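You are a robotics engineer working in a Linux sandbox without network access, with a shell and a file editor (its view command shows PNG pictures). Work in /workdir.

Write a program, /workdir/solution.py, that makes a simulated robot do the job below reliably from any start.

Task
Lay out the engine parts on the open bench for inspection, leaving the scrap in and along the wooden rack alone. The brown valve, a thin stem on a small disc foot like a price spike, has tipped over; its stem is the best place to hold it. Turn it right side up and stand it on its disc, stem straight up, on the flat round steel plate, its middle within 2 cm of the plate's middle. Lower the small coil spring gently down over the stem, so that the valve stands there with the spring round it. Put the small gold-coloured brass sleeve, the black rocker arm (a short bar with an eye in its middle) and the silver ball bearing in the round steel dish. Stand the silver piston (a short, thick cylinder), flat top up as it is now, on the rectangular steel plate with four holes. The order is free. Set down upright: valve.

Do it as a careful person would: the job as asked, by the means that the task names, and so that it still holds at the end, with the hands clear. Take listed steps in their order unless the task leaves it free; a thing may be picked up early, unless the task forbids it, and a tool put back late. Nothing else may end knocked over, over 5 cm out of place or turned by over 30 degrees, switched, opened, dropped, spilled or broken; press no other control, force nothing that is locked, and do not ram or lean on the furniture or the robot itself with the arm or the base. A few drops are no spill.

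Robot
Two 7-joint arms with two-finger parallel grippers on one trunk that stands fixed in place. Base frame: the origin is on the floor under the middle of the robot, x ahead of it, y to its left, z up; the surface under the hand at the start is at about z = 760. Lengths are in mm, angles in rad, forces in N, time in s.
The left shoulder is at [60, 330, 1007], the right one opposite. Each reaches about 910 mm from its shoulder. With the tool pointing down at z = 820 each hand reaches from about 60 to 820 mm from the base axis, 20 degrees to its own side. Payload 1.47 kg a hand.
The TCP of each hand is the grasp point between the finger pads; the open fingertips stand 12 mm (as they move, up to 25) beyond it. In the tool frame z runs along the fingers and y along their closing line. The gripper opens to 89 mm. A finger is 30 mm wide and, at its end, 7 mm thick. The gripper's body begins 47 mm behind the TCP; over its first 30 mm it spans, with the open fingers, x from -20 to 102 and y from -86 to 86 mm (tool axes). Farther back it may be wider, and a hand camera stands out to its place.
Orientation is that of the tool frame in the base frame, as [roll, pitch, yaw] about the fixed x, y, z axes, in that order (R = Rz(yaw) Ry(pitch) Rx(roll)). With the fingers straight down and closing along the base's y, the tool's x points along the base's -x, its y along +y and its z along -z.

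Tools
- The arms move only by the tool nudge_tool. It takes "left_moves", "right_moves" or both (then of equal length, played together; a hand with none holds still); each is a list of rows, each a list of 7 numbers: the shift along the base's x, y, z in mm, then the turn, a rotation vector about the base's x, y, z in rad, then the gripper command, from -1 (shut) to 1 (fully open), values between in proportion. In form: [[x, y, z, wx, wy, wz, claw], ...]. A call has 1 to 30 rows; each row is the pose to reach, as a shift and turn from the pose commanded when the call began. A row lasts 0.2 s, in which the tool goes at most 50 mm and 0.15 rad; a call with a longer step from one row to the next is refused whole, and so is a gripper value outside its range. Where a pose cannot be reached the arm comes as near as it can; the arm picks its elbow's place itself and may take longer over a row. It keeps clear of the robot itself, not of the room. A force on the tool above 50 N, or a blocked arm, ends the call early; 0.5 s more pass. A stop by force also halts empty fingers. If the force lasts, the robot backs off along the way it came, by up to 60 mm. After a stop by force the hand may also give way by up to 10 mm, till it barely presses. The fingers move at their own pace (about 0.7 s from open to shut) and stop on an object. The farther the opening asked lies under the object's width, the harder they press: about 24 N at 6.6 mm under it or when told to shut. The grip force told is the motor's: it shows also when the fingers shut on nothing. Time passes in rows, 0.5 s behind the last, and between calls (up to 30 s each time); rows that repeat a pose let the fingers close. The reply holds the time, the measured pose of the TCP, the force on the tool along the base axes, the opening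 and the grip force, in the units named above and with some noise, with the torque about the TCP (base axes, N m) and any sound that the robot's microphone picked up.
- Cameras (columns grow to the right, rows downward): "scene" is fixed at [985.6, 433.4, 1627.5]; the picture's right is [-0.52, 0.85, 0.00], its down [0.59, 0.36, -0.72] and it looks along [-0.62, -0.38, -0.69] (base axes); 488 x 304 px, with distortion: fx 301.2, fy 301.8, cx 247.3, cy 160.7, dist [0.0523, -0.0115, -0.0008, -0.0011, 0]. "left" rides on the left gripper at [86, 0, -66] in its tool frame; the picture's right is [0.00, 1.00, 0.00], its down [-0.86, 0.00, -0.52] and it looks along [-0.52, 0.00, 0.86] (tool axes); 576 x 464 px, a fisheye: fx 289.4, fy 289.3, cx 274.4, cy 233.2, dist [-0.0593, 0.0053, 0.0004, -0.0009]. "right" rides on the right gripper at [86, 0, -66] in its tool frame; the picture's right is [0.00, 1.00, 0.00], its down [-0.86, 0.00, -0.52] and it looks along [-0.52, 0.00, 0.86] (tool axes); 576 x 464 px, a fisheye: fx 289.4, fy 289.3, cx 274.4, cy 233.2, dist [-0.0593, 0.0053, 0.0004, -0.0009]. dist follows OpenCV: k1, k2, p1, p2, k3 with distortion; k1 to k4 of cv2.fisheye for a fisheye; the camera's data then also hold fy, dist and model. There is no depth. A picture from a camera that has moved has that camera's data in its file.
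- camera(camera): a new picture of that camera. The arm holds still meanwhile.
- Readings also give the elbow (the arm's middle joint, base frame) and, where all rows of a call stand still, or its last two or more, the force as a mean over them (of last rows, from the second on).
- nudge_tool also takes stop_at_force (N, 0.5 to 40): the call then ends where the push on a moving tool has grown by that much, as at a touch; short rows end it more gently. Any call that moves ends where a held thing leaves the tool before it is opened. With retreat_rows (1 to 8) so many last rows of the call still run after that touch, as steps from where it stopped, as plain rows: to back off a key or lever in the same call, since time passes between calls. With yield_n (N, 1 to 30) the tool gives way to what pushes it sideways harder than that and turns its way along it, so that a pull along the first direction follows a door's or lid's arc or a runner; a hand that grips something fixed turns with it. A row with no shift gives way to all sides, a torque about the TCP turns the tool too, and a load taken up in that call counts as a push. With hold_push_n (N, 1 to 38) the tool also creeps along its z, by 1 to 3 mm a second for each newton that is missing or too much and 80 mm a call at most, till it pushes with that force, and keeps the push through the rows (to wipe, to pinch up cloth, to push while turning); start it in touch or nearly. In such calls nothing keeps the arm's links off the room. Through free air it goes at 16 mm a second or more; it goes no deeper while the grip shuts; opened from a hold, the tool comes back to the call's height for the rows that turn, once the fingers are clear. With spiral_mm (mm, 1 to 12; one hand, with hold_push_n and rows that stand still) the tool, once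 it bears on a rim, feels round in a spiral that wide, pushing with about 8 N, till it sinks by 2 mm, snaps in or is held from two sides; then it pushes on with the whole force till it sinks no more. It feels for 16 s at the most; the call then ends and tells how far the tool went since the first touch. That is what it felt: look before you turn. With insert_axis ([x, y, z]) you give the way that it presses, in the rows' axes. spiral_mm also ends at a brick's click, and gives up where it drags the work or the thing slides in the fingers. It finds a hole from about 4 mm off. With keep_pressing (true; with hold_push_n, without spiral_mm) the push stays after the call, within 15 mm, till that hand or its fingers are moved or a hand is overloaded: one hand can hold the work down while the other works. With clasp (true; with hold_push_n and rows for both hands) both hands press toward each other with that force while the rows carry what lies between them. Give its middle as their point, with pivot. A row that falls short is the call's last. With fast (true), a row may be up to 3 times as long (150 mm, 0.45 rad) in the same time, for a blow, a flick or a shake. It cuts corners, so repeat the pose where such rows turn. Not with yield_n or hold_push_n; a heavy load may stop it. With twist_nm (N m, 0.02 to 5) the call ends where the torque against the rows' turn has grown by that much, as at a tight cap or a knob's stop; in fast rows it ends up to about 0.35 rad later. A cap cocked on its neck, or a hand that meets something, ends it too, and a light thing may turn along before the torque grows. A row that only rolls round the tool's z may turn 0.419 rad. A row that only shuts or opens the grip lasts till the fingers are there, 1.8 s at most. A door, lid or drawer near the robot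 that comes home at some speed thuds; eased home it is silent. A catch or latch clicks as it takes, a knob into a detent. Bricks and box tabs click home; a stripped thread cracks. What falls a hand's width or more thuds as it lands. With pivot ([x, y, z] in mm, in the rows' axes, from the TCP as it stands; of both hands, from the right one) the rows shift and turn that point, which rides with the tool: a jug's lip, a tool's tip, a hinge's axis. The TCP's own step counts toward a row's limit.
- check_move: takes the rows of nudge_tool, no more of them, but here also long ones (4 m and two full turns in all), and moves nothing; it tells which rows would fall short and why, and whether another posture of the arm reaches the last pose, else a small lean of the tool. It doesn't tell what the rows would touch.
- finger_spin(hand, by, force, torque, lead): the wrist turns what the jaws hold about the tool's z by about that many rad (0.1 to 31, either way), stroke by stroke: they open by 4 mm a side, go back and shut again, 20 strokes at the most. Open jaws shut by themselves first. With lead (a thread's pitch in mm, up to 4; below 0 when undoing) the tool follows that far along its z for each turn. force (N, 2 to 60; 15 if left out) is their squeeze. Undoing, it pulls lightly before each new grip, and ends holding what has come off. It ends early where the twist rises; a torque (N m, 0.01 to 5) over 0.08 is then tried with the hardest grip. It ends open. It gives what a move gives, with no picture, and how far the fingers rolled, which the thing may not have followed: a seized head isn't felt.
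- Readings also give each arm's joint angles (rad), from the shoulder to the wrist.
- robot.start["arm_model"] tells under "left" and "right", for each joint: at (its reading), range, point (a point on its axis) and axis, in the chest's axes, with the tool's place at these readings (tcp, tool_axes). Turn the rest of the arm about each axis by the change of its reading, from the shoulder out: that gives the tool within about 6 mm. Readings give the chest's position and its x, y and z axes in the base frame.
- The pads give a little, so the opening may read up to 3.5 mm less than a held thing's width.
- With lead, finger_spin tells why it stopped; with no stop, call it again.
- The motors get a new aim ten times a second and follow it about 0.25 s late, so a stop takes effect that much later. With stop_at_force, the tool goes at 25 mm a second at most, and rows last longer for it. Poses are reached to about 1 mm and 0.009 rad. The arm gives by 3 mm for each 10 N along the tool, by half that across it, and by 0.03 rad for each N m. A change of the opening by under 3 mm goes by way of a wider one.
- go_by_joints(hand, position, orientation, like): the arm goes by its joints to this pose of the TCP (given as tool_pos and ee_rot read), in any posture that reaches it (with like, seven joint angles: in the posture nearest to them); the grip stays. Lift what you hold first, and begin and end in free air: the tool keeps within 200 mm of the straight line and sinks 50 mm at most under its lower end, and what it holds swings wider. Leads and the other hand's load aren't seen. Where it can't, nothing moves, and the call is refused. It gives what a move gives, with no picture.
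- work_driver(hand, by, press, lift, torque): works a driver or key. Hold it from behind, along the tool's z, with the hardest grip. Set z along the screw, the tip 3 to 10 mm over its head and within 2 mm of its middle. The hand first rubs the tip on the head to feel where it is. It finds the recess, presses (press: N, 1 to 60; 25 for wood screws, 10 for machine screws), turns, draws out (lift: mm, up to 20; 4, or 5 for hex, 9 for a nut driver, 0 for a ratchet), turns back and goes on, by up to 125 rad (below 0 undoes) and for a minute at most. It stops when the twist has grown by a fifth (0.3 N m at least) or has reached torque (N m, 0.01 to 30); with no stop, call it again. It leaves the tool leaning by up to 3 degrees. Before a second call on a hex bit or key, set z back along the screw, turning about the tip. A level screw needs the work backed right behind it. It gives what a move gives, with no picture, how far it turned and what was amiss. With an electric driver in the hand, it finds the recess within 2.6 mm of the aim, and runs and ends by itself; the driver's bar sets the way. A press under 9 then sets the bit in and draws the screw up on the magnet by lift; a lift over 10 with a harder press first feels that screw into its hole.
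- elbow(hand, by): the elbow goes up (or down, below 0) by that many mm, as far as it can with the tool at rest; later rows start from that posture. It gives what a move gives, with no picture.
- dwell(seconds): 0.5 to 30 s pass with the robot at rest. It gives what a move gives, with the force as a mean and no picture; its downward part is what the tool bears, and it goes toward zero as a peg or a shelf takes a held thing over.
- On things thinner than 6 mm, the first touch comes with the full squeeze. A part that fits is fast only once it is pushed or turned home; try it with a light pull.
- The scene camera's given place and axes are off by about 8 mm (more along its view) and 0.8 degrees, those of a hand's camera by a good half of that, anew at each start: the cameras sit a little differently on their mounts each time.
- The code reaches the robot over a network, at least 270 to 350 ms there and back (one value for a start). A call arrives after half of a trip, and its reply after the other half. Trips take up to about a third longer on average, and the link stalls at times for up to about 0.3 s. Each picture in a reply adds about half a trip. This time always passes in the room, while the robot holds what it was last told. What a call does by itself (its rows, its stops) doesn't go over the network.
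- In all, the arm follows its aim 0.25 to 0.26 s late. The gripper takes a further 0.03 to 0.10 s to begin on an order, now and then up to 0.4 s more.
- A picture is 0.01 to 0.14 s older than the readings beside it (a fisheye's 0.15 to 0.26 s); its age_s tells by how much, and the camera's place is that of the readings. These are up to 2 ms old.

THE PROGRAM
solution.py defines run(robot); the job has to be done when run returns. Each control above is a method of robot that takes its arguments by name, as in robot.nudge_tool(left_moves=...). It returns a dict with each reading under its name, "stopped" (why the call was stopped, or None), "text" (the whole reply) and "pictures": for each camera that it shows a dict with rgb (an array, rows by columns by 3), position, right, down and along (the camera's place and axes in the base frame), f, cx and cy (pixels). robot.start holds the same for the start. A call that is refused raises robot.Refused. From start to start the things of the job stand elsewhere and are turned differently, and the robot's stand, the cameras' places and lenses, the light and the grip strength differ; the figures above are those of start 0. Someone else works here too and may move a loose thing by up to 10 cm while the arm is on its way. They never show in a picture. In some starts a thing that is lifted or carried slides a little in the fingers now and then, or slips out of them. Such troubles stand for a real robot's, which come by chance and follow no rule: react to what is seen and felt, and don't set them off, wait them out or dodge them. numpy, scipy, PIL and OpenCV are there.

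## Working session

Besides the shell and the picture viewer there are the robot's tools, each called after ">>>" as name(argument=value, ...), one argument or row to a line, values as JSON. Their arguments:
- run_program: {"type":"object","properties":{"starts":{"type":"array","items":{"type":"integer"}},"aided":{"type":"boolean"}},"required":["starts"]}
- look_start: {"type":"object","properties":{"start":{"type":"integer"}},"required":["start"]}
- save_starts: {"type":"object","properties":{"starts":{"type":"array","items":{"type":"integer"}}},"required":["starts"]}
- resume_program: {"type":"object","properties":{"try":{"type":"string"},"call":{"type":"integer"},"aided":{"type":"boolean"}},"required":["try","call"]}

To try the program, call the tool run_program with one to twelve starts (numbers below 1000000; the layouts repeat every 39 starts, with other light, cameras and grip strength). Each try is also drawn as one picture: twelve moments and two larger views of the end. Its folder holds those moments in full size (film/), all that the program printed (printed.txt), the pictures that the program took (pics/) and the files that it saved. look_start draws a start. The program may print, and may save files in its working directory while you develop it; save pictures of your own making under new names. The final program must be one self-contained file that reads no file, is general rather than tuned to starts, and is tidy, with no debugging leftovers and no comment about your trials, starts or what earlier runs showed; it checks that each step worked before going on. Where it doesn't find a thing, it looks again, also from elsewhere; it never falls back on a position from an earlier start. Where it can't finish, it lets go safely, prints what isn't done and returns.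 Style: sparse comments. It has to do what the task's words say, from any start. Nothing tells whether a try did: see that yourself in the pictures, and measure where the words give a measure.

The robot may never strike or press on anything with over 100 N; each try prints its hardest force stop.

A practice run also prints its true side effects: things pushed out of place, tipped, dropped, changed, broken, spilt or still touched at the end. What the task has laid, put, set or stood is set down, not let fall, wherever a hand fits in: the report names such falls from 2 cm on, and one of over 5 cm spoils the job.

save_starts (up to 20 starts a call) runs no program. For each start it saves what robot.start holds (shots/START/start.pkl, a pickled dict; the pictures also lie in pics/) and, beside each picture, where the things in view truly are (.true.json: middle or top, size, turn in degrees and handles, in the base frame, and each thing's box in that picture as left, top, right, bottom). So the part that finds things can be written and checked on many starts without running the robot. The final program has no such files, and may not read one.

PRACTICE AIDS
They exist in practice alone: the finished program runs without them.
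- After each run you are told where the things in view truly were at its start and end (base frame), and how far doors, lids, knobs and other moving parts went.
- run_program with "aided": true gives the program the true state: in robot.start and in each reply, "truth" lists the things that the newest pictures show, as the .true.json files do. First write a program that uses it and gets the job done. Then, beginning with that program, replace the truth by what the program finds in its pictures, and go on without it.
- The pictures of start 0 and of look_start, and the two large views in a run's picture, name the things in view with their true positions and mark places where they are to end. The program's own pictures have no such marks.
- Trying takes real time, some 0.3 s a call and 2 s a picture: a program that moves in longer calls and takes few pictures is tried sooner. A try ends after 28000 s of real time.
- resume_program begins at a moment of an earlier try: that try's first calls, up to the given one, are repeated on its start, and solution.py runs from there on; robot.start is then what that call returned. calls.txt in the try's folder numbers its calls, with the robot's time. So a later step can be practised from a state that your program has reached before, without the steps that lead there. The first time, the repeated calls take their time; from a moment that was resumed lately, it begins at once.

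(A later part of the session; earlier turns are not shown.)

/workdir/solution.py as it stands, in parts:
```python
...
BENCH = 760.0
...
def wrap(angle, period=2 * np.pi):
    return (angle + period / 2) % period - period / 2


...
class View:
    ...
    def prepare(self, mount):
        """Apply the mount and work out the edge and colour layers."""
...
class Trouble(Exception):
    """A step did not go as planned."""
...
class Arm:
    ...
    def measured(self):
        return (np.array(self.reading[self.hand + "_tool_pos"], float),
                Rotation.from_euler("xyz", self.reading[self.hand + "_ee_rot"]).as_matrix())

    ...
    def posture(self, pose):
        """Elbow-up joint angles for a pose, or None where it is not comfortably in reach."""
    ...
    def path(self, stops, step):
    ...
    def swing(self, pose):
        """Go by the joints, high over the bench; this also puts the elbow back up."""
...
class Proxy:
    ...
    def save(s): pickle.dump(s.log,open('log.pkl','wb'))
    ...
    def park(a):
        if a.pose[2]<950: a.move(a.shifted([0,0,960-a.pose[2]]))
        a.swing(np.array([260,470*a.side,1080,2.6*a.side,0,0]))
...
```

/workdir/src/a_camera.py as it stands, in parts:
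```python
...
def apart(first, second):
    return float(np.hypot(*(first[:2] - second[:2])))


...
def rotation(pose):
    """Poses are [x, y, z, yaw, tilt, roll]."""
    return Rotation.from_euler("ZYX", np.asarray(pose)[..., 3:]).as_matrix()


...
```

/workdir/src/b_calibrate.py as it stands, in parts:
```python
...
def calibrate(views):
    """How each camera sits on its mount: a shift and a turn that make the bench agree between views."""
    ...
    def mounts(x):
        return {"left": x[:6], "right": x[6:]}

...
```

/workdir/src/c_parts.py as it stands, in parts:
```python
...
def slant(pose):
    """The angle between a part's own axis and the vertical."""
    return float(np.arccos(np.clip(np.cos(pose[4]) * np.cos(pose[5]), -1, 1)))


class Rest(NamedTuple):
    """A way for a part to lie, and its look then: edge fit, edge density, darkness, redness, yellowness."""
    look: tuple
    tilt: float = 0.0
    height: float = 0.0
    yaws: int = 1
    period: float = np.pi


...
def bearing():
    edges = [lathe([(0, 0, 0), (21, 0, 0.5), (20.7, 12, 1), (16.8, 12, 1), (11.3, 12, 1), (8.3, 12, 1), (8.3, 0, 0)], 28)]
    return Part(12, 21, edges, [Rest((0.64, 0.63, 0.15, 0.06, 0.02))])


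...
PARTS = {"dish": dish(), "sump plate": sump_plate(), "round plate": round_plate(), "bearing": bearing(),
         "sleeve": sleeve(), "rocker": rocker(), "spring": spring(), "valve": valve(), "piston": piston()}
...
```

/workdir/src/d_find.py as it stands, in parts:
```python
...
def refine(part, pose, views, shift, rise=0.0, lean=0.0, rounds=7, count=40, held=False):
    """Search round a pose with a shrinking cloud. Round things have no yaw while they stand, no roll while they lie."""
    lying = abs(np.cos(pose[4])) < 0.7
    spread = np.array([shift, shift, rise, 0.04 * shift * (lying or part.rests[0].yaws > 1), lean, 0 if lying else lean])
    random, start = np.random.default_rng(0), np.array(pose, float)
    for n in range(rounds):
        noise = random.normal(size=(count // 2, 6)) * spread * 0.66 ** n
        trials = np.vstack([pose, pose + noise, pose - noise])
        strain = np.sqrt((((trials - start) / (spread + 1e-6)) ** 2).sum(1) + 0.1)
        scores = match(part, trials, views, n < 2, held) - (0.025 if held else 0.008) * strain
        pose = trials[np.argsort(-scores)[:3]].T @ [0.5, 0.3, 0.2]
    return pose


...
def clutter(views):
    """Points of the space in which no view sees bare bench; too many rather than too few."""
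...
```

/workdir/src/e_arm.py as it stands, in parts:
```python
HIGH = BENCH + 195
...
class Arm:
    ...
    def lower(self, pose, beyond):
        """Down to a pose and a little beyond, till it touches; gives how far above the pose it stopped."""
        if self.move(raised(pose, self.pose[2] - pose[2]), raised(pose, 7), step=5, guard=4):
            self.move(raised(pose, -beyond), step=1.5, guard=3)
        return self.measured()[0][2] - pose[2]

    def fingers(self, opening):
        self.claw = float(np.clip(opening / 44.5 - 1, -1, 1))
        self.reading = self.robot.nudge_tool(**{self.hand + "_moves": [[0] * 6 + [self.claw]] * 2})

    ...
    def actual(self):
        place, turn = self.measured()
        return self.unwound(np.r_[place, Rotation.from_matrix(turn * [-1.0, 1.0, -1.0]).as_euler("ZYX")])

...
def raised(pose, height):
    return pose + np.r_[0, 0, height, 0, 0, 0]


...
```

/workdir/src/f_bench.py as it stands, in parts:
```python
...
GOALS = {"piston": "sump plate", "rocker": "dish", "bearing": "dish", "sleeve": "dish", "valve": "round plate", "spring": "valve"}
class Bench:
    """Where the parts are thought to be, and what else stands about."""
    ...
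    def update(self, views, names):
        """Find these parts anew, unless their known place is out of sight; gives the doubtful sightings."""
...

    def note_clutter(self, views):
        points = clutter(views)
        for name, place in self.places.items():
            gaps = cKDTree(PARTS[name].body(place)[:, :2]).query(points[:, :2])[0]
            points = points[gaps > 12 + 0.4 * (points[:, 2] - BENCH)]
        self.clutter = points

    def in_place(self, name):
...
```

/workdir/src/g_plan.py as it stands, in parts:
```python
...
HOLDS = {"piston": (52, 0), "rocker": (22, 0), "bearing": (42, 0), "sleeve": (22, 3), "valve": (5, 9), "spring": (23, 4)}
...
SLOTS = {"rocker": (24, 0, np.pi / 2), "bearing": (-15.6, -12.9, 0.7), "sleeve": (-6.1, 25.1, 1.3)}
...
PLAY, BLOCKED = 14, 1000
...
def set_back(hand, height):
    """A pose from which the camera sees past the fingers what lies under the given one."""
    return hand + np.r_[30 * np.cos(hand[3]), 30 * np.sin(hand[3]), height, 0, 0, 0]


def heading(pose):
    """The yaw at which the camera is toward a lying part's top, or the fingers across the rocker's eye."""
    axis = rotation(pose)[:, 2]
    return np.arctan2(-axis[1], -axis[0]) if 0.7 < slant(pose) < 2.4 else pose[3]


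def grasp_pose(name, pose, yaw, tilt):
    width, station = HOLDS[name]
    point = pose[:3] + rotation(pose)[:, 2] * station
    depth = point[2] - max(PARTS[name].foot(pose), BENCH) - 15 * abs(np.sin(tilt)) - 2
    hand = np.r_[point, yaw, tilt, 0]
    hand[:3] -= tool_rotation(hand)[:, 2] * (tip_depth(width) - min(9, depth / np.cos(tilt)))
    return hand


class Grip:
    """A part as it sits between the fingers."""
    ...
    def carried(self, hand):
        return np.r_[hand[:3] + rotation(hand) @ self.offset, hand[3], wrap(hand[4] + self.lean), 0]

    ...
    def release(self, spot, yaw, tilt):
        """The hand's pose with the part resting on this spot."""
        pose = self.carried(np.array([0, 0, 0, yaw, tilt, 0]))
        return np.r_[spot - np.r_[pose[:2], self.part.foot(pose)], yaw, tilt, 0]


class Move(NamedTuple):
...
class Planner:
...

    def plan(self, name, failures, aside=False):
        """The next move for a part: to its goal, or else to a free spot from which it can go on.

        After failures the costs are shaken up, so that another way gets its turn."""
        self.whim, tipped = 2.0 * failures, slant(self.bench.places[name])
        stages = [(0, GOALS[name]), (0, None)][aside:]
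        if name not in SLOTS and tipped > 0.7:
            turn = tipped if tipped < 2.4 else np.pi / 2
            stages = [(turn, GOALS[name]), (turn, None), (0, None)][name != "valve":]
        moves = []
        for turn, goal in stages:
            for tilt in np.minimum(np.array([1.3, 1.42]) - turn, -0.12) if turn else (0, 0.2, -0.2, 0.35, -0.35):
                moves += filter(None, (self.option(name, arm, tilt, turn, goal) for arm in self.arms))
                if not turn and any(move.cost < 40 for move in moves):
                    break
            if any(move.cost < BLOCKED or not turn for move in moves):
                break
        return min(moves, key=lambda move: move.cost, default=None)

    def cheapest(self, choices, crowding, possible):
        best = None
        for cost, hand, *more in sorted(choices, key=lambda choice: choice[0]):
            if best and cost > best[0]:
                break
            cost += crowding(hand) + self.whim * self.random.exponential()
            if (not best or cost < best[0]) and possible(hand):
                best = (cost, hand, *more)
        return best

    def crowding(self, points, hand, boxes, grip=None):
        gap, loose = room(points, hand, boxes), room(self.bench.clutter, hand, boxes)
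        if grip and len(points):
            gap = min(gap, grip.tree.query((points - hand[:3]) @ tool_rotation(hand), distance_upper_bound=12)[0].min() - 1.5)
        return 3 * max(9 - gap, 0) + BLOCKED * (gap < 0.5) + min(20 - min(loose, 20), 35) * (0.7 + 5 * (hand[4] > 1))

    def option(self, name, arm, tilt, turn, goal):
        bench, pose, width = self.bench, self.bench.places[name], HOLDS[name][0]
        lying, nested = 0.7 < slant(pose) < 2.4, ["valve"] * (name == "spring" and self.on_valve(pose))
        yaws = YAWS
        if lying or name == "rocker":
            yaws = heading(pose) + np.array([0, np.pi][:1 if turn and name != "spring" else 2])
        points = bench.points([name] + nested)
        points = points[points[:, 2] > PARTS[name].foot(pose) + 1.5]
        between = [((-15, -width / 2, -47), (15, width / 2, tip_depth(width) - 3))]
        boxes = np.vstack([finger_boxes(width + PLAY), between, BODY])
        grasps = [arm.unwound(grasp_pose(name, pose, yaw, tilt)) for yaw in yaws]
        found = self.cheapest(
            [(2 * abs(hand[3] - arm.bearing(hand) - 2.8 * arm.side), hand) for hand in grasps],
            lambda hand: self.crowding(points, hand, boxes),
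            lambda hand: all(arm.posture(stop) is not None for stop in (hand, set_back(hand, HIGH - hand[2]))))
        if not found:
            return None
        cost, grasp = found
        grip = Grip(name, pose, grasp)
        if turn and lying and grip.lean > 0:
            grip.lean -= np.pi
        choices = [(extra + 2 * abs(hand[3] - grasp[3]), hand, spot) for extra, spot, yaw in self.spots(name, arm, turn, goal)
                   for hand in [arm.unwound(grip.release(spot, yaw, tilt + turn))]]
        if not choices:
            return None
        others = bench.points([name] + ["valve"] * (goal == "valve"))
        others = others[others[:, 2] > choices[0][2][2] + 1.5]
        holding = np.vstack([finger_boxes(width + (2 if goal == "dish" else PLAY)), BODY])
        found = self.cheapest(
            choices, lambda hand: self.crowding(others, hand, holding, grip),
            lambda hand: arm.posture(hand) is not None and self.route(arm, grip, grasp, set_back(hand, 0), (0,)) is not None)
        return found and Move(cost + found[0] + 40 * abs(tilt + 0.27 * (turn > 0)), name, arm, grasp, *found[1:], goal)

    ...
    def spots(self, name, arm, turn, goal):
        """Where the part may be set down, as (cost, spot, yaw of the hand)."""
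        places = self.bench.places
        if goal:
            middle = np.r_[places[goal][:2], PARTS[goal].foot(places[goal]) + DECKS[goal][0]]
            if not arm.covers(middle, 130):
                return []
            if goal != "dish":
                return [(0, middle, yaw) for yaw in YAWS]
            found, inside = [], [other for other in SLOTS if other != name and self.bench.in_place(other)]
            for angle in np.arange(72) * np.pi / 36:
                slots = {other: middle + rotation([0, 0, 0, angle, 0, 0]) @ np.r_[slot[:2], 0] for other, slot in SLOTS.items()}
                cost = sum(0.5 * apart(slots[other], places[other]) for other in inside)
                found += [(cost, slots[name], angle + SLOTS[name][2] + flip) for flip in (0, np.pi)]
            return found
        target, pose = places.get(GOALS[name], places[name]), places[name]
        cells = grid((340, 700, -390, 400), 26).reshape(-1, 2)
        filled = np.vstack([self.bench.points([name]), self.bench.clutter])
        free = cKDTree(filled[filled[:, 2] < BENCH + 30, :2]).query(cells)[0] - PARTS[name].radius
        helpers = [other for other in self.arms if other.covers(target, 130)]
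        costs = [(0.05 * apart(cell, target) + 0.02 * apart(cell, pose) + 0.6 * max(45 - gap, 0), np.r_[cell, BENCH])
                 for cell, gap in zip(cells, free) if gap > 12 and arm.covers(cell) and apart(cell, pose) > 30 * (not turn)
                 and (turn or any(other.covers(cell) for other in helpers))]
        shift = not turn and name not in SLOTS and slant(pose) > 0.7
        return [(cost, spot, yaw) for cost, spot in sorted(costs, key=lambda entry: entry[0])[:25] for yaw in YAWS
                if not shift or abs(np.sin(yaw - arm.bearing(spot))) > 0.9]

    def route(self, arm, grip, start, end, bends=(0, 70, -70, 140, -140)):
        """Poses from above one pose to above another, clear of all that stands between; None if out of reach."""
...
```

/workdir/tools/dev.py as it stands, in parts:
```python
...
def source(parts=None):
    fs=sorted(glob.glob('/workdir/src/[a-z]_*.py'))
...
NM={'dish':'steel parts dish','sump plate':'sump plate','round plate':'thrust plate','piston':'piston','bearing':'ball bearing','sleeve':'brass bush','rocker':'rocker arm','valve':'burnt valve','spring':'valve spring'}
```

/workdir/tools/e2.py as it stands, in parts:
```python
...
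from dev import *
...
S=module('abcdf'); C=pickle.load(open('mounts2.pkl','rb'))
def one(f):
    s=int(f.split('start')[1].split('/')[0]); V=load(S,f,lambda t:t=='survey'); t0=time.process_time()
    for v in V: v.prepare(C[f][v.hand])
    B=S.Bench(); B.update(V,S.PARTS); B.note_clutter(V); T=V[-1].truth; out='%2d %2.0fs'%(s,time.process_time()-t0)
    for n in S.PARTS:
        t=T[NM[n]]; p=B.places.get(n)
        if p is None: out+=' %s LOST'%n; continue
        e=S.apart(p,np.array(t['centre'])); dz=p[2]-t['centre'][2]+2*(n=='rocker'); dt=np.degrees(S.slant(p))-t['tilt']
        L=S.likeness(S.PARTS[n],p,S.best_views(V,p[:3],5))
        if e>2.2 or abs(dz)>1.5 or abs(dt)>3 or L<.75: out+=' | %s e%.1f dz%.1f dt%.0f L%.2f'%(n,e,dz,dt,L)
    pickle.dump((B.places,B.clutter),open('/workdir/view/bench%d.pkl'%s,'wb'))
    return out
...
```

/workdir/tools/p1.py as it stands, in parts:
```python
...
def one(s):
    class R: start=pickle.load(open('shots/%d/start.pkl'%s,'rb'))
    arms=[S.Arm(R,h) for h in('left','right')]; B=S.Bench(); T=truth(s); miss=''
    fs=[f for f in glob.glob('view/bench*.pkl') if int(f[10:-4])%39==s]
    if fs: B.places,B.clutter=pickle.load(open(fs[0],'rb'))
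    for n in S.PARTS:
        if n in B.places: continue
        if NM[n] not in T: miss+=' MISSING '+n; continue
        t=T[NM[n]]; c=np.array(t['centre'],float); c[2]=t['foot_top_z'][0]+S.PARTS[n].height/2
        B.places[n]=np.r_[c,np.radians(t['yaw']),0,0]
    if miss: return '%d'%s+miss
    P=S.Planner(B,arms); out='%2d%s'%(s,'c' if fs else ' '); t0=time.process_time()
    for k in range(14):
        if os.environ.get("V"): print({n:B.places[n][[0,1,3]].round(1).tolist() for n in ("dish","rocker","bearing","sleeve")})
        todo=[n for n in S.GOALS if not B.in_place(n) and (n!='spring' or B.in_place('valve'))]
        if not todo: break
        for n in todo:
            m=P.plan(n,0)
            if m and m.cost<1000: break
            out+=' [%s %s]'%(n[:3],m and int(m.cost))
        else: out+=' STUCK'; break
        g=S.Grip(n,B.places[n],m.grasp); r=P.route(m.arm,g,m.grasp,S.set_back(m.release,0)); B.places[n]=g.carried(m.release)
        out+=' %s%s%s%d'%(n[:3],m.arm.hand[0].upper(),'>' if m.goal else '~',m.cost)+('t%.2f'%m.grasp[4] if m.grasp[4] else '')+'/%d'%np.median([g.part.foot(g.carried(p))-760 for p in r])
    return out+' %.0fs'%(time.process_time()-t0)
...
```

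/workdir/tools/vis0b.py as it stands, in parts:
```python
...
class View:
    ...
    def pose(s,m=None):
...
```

```bash
cd /workdir; python3 - <<'E'
p='src/g_plan.py'; s=open(p).read()
a=s.index("    def plan("); b=s.index("    def cheapest(")
s=s[:a]+'''    def plan(self, name, failures, relayed=False, aside=False):
        """The next move for a part: to its goal, or else to a free spot from which it can go on.

        After failures the costs are shaken up, so that another way gets its turn."""
        self.whim, tipped = 2.0 * failures, slant(self.bench.places[name])
        stages = [(0, 0, GOALS[name]), (2 * BLOCKED if relayed else 25, 0, None)][aside:]
        if name not in SLOTS and tipped > 0.7:
            turn = tipped if tipped < 2.4 else np.pi / 2
            stages = [(0, turn, GOALS[name]), (20, turn, None), (2 * BLOCKED if relayed else 120, 0, None)][name != "valve":]
        best = None
        for extra, turn, goal in stages:
            tilts = [(0, 0), (8, 0.2), (8, -0.2), (14, 0.35), (14, -0.35)]
            if turn:
                tilts = [(cost, np.clip(end - turn, -0.45, -0.15)) for cost, end in ((0, 1.43 if name == "valve" else 1.27), (8, 1.33))]
            for cost, tilt in tilts:
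                for arm in self.arms:
                    if not best or best.cost > extra + cost + 10:
                        move = self.option(name, arm, tilt, turn, goal, extra + cost * (1 + 2 * (goal == "dish")))
                        best = move if move and (not best or move.cost < best.cost) else best
        return best

'''+s[b:]
s=s.replace("def option(self, name, arm, tilt, turn, goal):","def option(self, name, arm, tilt, turn, goal, extra):")
s=s.replace("Move(cost + found[0] + 40 * abs(tilt + 0.27 * (turn > 0)), name","Move(extra + cost + found[0], name")
s=s.replace('''        if turn and lying and grip.lean > 0:
            grip.lean -= np.pi
''','')
s=s.replace('''def grasp_pose(name, pose, yaw, tilt):
    width, station = HOLDS[name]
    point = pose[:3] + rotation(pose)[:, 2] * station
''','''def top_of(name, pose, yaw):
    """A part's axis; a lying spring's top is whichever end is toward the camera."""
    axis = rotation(pose)[:, 2]
    return -axis if name == "spring" and axis[0] * np.cos(yaw) + axis[1] * np.sin(yaw) > 0.7 else axis


def grasp_pose(name, pose, yaw, tilt):
    width, station = HOLDS[name]
    point = pose[:3] + top_of(name, pose, yaw) * station
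''')
s=s.replace('''        axis = rotation(pose)[:, 2]
        self.lean''','''        axis = top_of(name, pose, hand[3])
        self.lean''')
s=s.replace("def crowding(self, points, hand, boxes, grip=None):","def crowding(self, points, hand, boxes, grip=None, enough=9):")
s=s.replace("3 * max(9 - gap, 0)","27 * max(1 - gap / enough, 0)")
s=s.replace("self.crowding(others, hand, holding, grip),","self.crowding(others, hand, holding, grip, 3 if goal == \"dish\" else 9),")
s=s.replace("sum(0.5 * apart(slots","sum(2 * apart(slots")
open(p,'w').write(s)
p='tools/p1.py'; s=open(p).read()
s=s.replace("m=P.plan(n,0)","m=P.plan(n,0,n in rel)").replace("    for k in range(14):","    rel=set()\n    for k in range(14):").replace("        out+=' %s%s%s%d'","        rel=rel|{n} if not m.goal and abs(m.release[4]-m.grasp[4])<.1 else rel-{n}\n        out+=' %s%s%s%d'")
open(p,'w').write(s)
E
export OMP_NUM_THREADS=1 OPENBLAS_NUM_THREADS=1; time python3 tools/p1.py 2 4 5 6 8 14 16 17 18 19 20 24 27 29 33 35 36 2>&1 | tail -45
```

```text
 2c pisR~39t-0.30/46 pisR~36t-0.30/47 pisL>0/34 rocL>9/39 beaR>3/24 sleL>36/29 valL~40t-0.38/28 valL>0/38 sprR~34t-0.30/28 sprL>2/36 24s
 4c pisL~141/38 pisL~45t-0.30/47 pisL>2/34 rocL>2/44 beaR~42/24 beaL>2/24 sleL>18/24 valR~40t-0.38/28 valL>0/38 sprR~34t-0.30/28 sprL>0/28 23s
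 5  pisL>0/34 rocL>1/44 beaR~42/24 beaL>26t-0.20/52 sleL>35t-0.20/33 valL>0/38 sprR>0/26 7s
 6c pisL>2/34 rocL>2/44 beaR~44/24 beaL>13/44 sleR~43/24 sleL>14/24 valL>0/38 sprL>2/46 4s
 8c pisR~42t-0.30/47 pisL>0/34 rocL>2/34 beaR~43/24 beaL>2/44 sleL>18/39 valR~43t-0.38/29 valL>0/38 sprL~33t-0.30/29 sprL>1/26 25s
14c pisL>0/34 rocL>3/24 beaL>27t-0.20/34 sleL>34/24 valL>0/38 sprR>0/26 8s
16c pisL>0/34 rocL>11/24 beaR~43/24 beaL>5/44 sleL>20/31 valR>21t-0.38/28 sprR>0/26 8s
17c pisL>0/34 rocL>4/44 beaR~39/29 beaL>1/44 sleL>18/24 valL>0/38 sprL>0/26 11s
18c pisL>0/34 rocL>60t0.35/61 beaL>15/44 sleL>15/44 valL>0/38 sprL>0/26 5s
19c pisL~49t-0.30/50 pisL>8t0.20/48 rocL>0/44 beaL>0/44 sleR>8/39 valR~70t-0.38/28 valL>2/38 sprL~31t-0.30/28 sprL>1/91 35s
20c pisL>0/34 rocL>67t-0.35/59 beaR~39/24 beaL>3/44 sleL>27/39 valL>0/38 sprR>0/26 15s
24c pisL>0/34 rocL>3/44 beaR>0/24 sleR>15/24 valL>3/38 sprR>0/26 4s
27c pisL>8t0.20/48 rocL>2/44 beaR>13/31 sleL>21/39 valL>0/38 sprL>0/26 10s
29c pisL>0/34 rocL>3/44 beaR~46/24 beaL>2/44 sleL>14/24 valL>0/38 sprR>0/26 13s
33c pisL>15t0.35/54 rocL>6/24 [bea 1061] sleL>14/24 [bea 1061] valL>1/38 beaL>1/44 sprL>1/36 22s
35c pisR>14t0.35/54 rocR>21/44 beaR>10/24 sleR>16/26 valL>0/38 sprR>0/26 6s
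36  pisL>0/34 rocL>2/39 beaR~42/24 beaL>2/44 sleR~43/24 sleL>15/34 valL>0/38 sprR>0/26 4s
real	1m56.244s
user	3m41.738s
sys	0m2.959s
```

```bash
cd /workdir; cat > src/h_job.py <<'E'
LOOKOUTS = {
    "left": [(380, 130, 1000, 0.3, 0.2), (330, 400, 990, 1.2, 0.3), (500, 440, 990, 2.1, 0.4),
             (700, 360, 990, 3.1, 0.5), (740, 120, 990, 2.9, 0.5), (540, 170, 990, 2.4, 0.5)],
    "right": [(380, -360, 1000, -0.7, 0.3), (330, -100, 990, -0.6, 0.3), (480, -40, 990, -1.6, 0.4),
              (660, -140, 990, -2.9, 0.5), (540, -340, 990, -2.6, 0.5), (380, -300, 990, -3.4, 0.5)]}
MOVES_PER_PART = 14


class Job:
    def __init__(self, robot):
        self.robot, self.bench = robot, Bench()
        self.arms = [Arm(robot, hand) for hand in ("left", "right")]
        self.planner, self.mounts = Planner(self.bench, self.arms), None
        self.moves, self.failures = dict.fromkeys(GOALS, 0), dict.fromkeys(GOALS, 0)
        self.fallen, self.relayed = set(), set()

    def call(self, arm):
        """Make room for one arm."""
        for other in self.arms:
            if other is not arm:
                other.park()

    def look(self, arm):
        view = arm.look()
        if self.mounts:
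            view.prepare(self.mounts[arm.hand])
        return view

    def tour(self, stops):
        """A view from each (arm, pose) that can be reached."""
        views = []
        for arm in sorted(self.arms, key=lambda arm: arm.parked):
            for pose in (pose for owner, pose in stops if owner is arm):
                with suppress(Trouble):
                    self.call(arm)
                    arm.swing(pose)
                    views.append(self.look(arm))
        return views

    def lookouts(self, turn=0.0):
        """The poses that overlook the bench, turned about each arm's shoulder."""
        spin = rotation([0, 0, 0, turn, 0, 0])
        return [(arm, np.r_[arm.shoulder + spin @ (pose[:3] - arm.shoulder), pose[3] + turn, pose[4], 0])
                for arm in self.arms for pose in LOOKOUTS[arm.hand]]

    def close_ups(self, point):
        """Two poses for a nearer look at a point, away from anything tall."""
        arm = min(self.arms, key=lambda arm: apart(point, arm.shoulder))
        tall, stops = self.bench.clutter[self.bench.clutter[:, 2] > BENCH + 130], []
        for turn in (2.2, 4.1, 1.2, 5.1):
            yaw = arm.bearing(point) + arm.side * turn
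            pose = np.r_[point[:2] + 75 * np.array([np.cos(yaw), np.sin(yaw)]), HIGH - 10, yaw, 0.2, 0]
            if (np.hypot(*(tall - pose[:3]).T[:2]) < 120).sum() < 40 and arm.posture(pose) is not None:
                stops.append((arm, pose))
        return stops[:2]

    def study(self, views):
        """Bring the places up to date; doubtful sightings get a closer look."""
        doubts = self.bench.update(views, PARTS)
        nearer = self.tour([stop for pose in doubts.values() if pose is not None for stop in self.close_ups(pose)])
        if nearer:
            views += nearer
            for name in doubts:
                self.bench.places.pop(name, None)
            self.bench.update(views, doubts)

    def first_survey(self):
        views = self.tour(self.lookouts())
        self.mounts = calibrate(views)
        for view in views:
            view.prepare(self.mounts[view.hand])
        self.bench.clutter = everything = clutter(views)
        self.search([], views)
        self.bench.note_clutter(everything)

    def search(self, stops, views):
        """Look from these poses, then from more and more others while a part is missing."""
        rest = [stop for stop in self.lookouts() if not views and not any(np.allclose(stop[1], pose) for _, pose in stops)]
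        for batch in (stops, rest, self.lookouts(0.2), self.lookouts(-0.17)):
            if batch or batch is stops:
                views += self.tour(batch)
                self.study(views)
            if len(self.bench.places) == len(PARTS):
                break

    def look_round(self, points, count):
        stops = self.lookouts()
        chosen = {n for point in points for n in np.argsort([apart(pose, point) for _, pose in stops])[:count]}
        self.search([stops[n] for n in sorted(chosen)], [])

    def pick(self, move):
        arm, name, places, width = move.arm, move.name, self.bench.places, HOLDS[move.name][0]
        self.call(arm)
        arm.swing(set_back(move.grasp, HIGH - move.grasp[2]))
        arm.fingers(width + PLAY)
        arm.move(set_back(move.grasp, 88))
        before, places[name] = places[name], self.bench.sighted(name, self.look(arm))
        turned = wrap(heading(places[name]) - heading(before)) * (name == "rocker" or lies(before))
        grasp = grasp_pose(name, places[name], move.grasp[3] + turned, move.grasp[4])
        thin = name == "valve" and lies(before)
        if arm.lower(grasp, 6 * thin) > 6:
            raise Trouble("the fingers met something on their way down to the %s" % name)
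        self.bench.sighted(name, self.look(arm))
        arm.fingers(0)
        grip = Grip(name, places[name], arm.actual())
        if not grip.least < arm.opening < width + 5:
            raise Trouble("the fingers did not close on the %s" % name)
        arm.grip = grip

    def carry(self, arm, end):
        poses = self.planner.route(arm, arm.grip, arm.pose, end)
        if poses is None:
            raise Trouble("there is no way to carry the %s" % arm.grip.name)
        if poses[0, 2] > arm.pose[2] + 3:
            arm.move(poses[0], step=15)
        arm.move(*poses[1:], step=30)

    def deliver(self, move):
        arm, name, places = move.arm, move.name, self.bench.places
        spot, (yaw, tilt) = move.spot.copy(), move.release[3:5]
        self.carry(arm, set_back(move.release, 0))
        view = self.look(arm)
        if move.goal:
            before, places[move.goal] = places[move.goal], self.bench.sighted(move.goal, view)
            spot[:2] += places[move.goal][:2] - before[:2]
        if name in ("valve", "spring"):
            hand = arm.actual()
            arm.grip = Grip(name, refine(PARTS[name], arm.grip.carried(hand), [view], 1.5, 5, 0.05, held=True), hand)
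        release = arm.grip.release(spot, yaw, tilt)
        self.carry(arm, release)
        self.set_down(arm, release, 7 if move.goal == "dish" else PLAY)

    def set_down(self, arm, release, play):
        grip = arm.grip
        if arm.lower(release, 10) > min(grip.part.height, 25):
            raise Trouble("the %s met something on its way down" % grip.name)
        pose = grip.carried(arm.actual())
        pose[2] = grip.carried(release)[2]
        arm.grip = None
        arm.fingers(grip.width + play)
        self.bench.places[grip.name] = pose
        self.fallen.discard(grip.name)
        arm.move(raised(arm.pose, 88), step=12)

    def let_go(self, arm, back):
        """Set what is held back down where it came from, or else where the hand is."""
        with suppress(Trouble):
            self.carry(arm, back)
            self.set_down(arm, back, PLAY)
        if arm.grip:
            name, arm.grip = arm.grip.name, None
            self.fallen.add(name)
            self.bench.places.pop(name, None)
            if arm.opening > 1:
                with suppress(Trouble):
                    arm.move(raised(arm.pose, BENCH + 5 - arm.pose[2]), step=4, guard=3)
            arm.fingers(HOLDS[name][0] + PLAY)

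    def perform(self, move):
        arm, name = move.arm, move.name
        self.moves[name] += 1
        self.relayed.discard(name)
        try:
            self.pick(move)
            self.deliver(move)
            arm.move(set_back(arm.pose, 0))
            self.bench.places[name] = self.bench.sighted(name, self.look(arm))
            if not move.goal and abs(move.release[4] - move.grasp[4]) < 0.1:
                self.relayed.add(name)
        except Trouble as trouble:
            print("Looking again:", trouble)
            if isinstance(trouble, Slipped):
                arm.grip = None
                self.fallen.add(name)
                self.bench.places.pop(name)
            else:
                self.failures[name] += 1
            spot = arm.pose
            if arm.grip:
                self.let_go(arm, move.grasp)
            arm.fingers(HOLDS[name][0] + PLAY)
            self.look_round([spot, arm.pose], 4)

    def left_over(self):
        """A part that fell counts only once it has been set down again."""
        return [name for name in GOALS if name in self.fallen or not self.bench.in_place(name)]

    def next_move(self):
        places, left, blocked = self.bench.places, self.left_over(), []
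        for name in left:
            ready = name in places and GOALS[name] in places and not (name == "spring" and "valve" in left)
            if ready and self.moves[name] < MOVES_PER_PART:
                move = self.planner.plan(name, self.failures[name], name in self.relayed)
                if move and move.cost < BLOCKED:
                    return move
                blocked += [move] * bool(move)
        if blocked and "spring" in places and "spring" in left and "spring" not in self.relayed:
            move = self.planner.plan("spring", self.failures["spring"], aside=True)
            if move and move.cost < BLOCKED and self.moves["spring"] < MOVES_PER_PART:
                return move
        return min(blocked, key=lambda move: move.cost, default=None)

    def work(self):
        for arm in self.arms:
            with suppress(Trouble):
                arm.park()
        self.first_survey()
        checked = True
        while (move := self.next_move()) or not checked:
            if move:
                self.perform(move)
            else:
                self.look_round([self.bench.places[goal] for goal in set(GOALS.values()) if goal in self.bench.places], 3)
            checked = not move

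    def withdraw(self):
        for arm in self.arms:
            with suppress(Trouble, self.robot.Refused):
                if arm.grip:
                    self.let_go(arm, arm.pose)
                arm.park()


def run(robot):
    job = Job(robot)
    try:
        job.work()
    except Exception as error:
        print("Stopped early:", repr(error))
    job.withdraw()
    left = job.left_over()
    print("Not done: " + ", ".join(left) if left else "All parts are laid out.")
E
python3 - <<'E'
p='/workdir/src/f_bench.py'; s=open(p).read()
s=s.replace('''    def note_clutter(self, views):
        points = clutter(views)
''','''    def note_clutter(self, points):
        """Keep those points that are not owed to the parts, which will move."""
''')
open(p,'w').write(s)
p='/workdir/src/c_parts.py'; s=open(p).read()
s=s.replace("class Rest(NamedTuple):","def lies(pose):\n    return 0.7 < slant(pose) < 2.4\n\n\nclass Rest(NamedTuple):")
open(p,'w').write(s)
p='/workdir/src/g_plan.py'; s=open(p).read()
s=s.replace("if 0.7 < slant(pose) < 2.4 else","if lies(pose) else")
s=s.replace('''        lying, nested = 0.7 < slant(pose) < 2.4, ["valve"]''','''        nested = ["valve"]''').replace('if lying or name == "rocker"','if lies(pose) or name == "rocker"')
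open(p,'w').write(s)
p='/workdir/src/d_find.py'; s=open(p).read()
s=s.replace("    lying = abs(np.cos(pose[4])) < 0.7\n","    lying = lies(pose)\n")
open(p,'w').write(s)
p='/workdir/tools/e2.py'; s=open(p).read()
s=s.replace("B.note_clutter(V)","B.note_clutter(S.clutter(V))")
open(p,'w').write(s)
E
cat > tools/spy.py <<'E'
def _spy():
    import functools
    np.set_printoptions(precision=1,suppress=True,linewidth=200)
    G=globals(); ST={}
    def tr(n):
        t=ST['P'].T.get(NM[n]); return t
    def err(n,pose):
        t=tr(n)
        if not t or pose is None: return '' if pose is None else '%s'%(pose[:3])
        return 'e%s dt%.0f'%(pose[:3]-t['centre'],np.degrees(slant(pose))-t['tilt'])
    def wrapm(cls,name,before=None,after=None):
        f=getattr(cls,name)
        def g(self,*a,**k):
            if before: before(self,*a,**k)
            try: r=f(self,*a,**k)
            except Trouble as e:
                if not getattr(e,'told',0): e.told=1; ST['P'].say('  TROUBLE in',name,e)
                raise
            if after: after(r,self,*a,**k)
            return r
        setattr(cls,name,g)
    say=lambda *a: ST['P'].say(*a)
    def b_perform(j,m): say('MOVE',m.name,m.arm.hand,'->',m.goal,'cost %.0f'%m.cost,np.round(m.grasp[:3]),'%.2f %.2f'%tuple(m.grasp[3:5]),np.round(m.release[:3]),'%.2f %.2f'%tuple(m.release[3:5]),'cpu %.0f'%time.process_time()); ST['P'].tag='job '+m.name
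    wrapm(Job,'perform',b_perform)
    L=G['likeness']
    def lk(*a): ST['L']=r=L(*a); return r
    G['likeness']=lk
    def sighted(self,name,view,f=Bench.sighted):
        try: r=f(self,name,view)
        except Trouble: say('   sighted FAIL',name,'L%.2f'%ST.get('L',-9),err(name,self.places[name]),'pic',ST['n']); raise
        say('   sighted',name,'L%.2f'%ST['L'],err(name,r),'pic',ST['n']); return r
    Bench.sighted=sighted
    def a_loc(r,b,name,o): ST.setdefault('loc',[]).append('%s %.2f %s'%(name,r[0],err(name,r[1]) if r[0]<.8 or name in GOALS and (r[1] is None or not tr(name) or apart(r[1],np.array(tr(name)['centre']))>2.5 or slant(r[1])>.05) else ''))
    wrapm(Bench,'locate',None,a_loc)
    wrapm(Bench,'update',None,lambda r,b,v,n:say('UPDATE',len(v),'views:',' | '.join(ST.pop('loc',[])),'cpu %.0f'%time.process_time()))
    wrapm(Job,'tour',lambda j,s:setattr(ST['P'],'tag','survey'))
    wrapm(Arm,'lower',None,lambda r,a,p,b:say('   lower %.1f'%r,'xy',a.measured()[0][:2]-p[:2],'F',a.reading[a.hand+'_wrist_force']))
    wrapm(Job,'pick',None,lambda r,j,m:say('   opening',m.arm.opening))
    wrapm(Job,'set_down',lambda j,a,r,p:say('   held',err(a.grip.name,a.grip.carried(ST['hand'])) if 'hand' in ST else '','lean %.2f'%a.grip.lean,a.grip.offset))
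    wrapm(Job,'carry'); wrapm(Job,'deliver'); wrapm(Arm,'swing')
    def a_look(v,a):
        ST['n']=ST.get('n',0)+1; ST['hand']=a.actual(); ST.setdefault('views',[]).append(dict(hand=a.hand,load=v.load,tag=ST['P'].tag))
    wrapm(Arm,'look',None,a_look)
    W=Job.work
    def work(j):
        ST['job']=j
        try: W(j)
        except Exception: say(traceback.format_exc()); raise
    Job.work=work
    R=G['run']
    def run(robot):
        ST['P']=P=Proxy(robot)
        if 'prelude' in G:
            try: G['prelude'](P)
            except Exception: say(traceback.format_exc())
            P.start=dict(P.start,**{k:v for k,v in P.last.items() if k!='arm_model'})
        R(P); P.save(); j=ST['job']
        pickle.dump(dict(mounts=j.mounts,views=ST['views'],places=j.bench.places,clutter=j.bench.clutter),open('state.pkl','wb'))
        say('END cpu %.0f'%time.process_time())
    G['run']=run
_spy()
E
cat > tools/build.py <<'E'
import sys; sys.path.insert(0,'/workdir/tools')
from dev import source
s=source()
for x in sys.argv[1:]: s+='\n\n'+open('/workdir/tools/%s.py'%x).read()
open('/workdir/solution.py','w').write(s); compile(s,'solution.py','exec'); print(len(s.split('\n')),'lines')
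E
python3 tools/build.py proxy spy; python3 -m pyflakes solution.py 2>&1 | head
```

```text
1372 lines
python3.13: No module named pyflakes
```

>>> run_program(
  starts=[0,16],
  aided=true,
)

```text
start 0: the program ran to its end; ended at 704 s after 287 calls; force stops 0; side effects: none; picture: runs/009_start0/film.png
truly, at the start (base frame, mm): burnt valve middle [407.0, -20.0, 795.0], turned -90.0 degrees; thrust plate middle [318.0, 129.0, 763.0], turned 82.0 degrees; valve spring middle [437.0, -3.0, 778.0], turned -43.0 degrees; brass bush middle [395.0, 105.0, 770.0], turned 103.0 degrees; steel parts dish middle [388.0, 292.0, 773.0], turned 72.0 degrees; rocker arm middle [300.0, 411.0, 771.0], turned -44.0 degrees; piston middle [591.0, 147.0, 782.0], turned -111.0 degrees; sump plate middle [683.0, 184.0, 764.0], turned 93.0 degrees; ball bearing middle [498.0, -341.0, 766.0], turned 83.0 degrees
truly, at the end (base frame, mm): burnt valve middle [319.0, 129.0, 801.0], turned -90.0 degrees; thrust plate middle [318.0, 129.0, 763.0], turned 82.0 degrees; valve spring middle [319.0, 128.0, 787.0], turned 32.0 degrees; brass bush middle [364.0, 304.0, 774.0], turned 105.0 degrees; steel parts dish middle [387.0, 292.0, 773.0], turned 73.0 degrees; rocker arm middle [404.0, 311.0, 775.0], turned -47.0 degrees; piston middle [683.0, 185.0, 790.0], turned -109.0 degrees; sump plate middle [683.0, 184.0, 764.0], turned 93.0 degrees; ball bearing middle [385.0, 273.0, 770.0], turned 33.0 degrees
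truly, parts that move: carton flap turns from 0 (shut) to 150 (open) degrees: -0 at the start, -0 to -0 on the way, -0 at the end; degreaser spray bottle trigger turns from 0 (shut) to 20 (open) degrees: -0 at the start, -0 to -0 on the way, -0 at the end
Looking again: the piston slipped out of the fingers
Not done: rocker, bearing, sleeve, valve, spring

start 16: the program ran to its end; ended at 1156 s after 433 calls; force stops 0; side effects: none; picture: runs/009_start16/film.png
truly, at the start (base frame, mm): burnt valve middle [438.0, 25.0, 771.0], turned -22.0 degrees; thrust plate middle [390.0, 9.0, 763.0], turned 139.0 degrees; valve spring middle [540.0, -291.0, 778.0], turned -178.0 degrees; brass bush middle [405.0, -119.0, 770.0], turned 93.0 degrees; steel parts dish middle [571.0, 335.0, 773.0], turned -6.0 degrees; rocker arm middle [350.0, 529.0, 771.0], turned 38.0 degrees; piston middle [464.0, 216.0, 782.0], turned 126.0 degrees; sump plate middle [600.0, 184.0, 764.0], turned -70.0 degrees; ball bearing middle [395.0, -286.0, 766.0], turned 70.0 degrees
truly, at the end (base frame, mm): burnt valve middle [391.0, 7.0, 801.0], turned -164.0 degrees; thrust plate middle [390.0, 9.0, 763.0], turned 139.0 degrees; valve spring middle [539.0, -277.0, 771.0], turned -104.0 degrees; brass bush middle [596.0, 327.0, 774.0], turned 123.0 degrees; steel parts dish middle [572.0, 335.0, 773.0], turned -5.0 degrees; rocker arm middle [557.0, 313.0, 775.0], turned -36.0 degrees; piston middle [600.0, 183.0, 790.0], turned 126.0 degrees; sump plate middle [600.0, 184.0, 764.0], turned -70.0 degrees; ball bearing middle [568.0, 355.0, 770.0], turned 31.0 degrees
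truly, parts that move: carton flap turns from 0 (shut) to 150 (open) degrees: -0 at the start, -0 to -0 on the way, -0 at the end; degreaser spray bottle trigger turns from 0 (shut) to 20 (open) degrees: -0 at the start, -0 to -0 on the way, -0 at the end; alternator pulley turns from 0 (shut) to 360 (open) degrees: -0 at the start, -0 to -0 on the way, -0 at the end
Looking again: the valve is not where it was
Looking again: the valve is not where it was
Looking again: the valve slipped out of the fingers
Looking again: the spring slipped out of the fingers
Not done: rocker, bearing, sleeve, valve, spring
```

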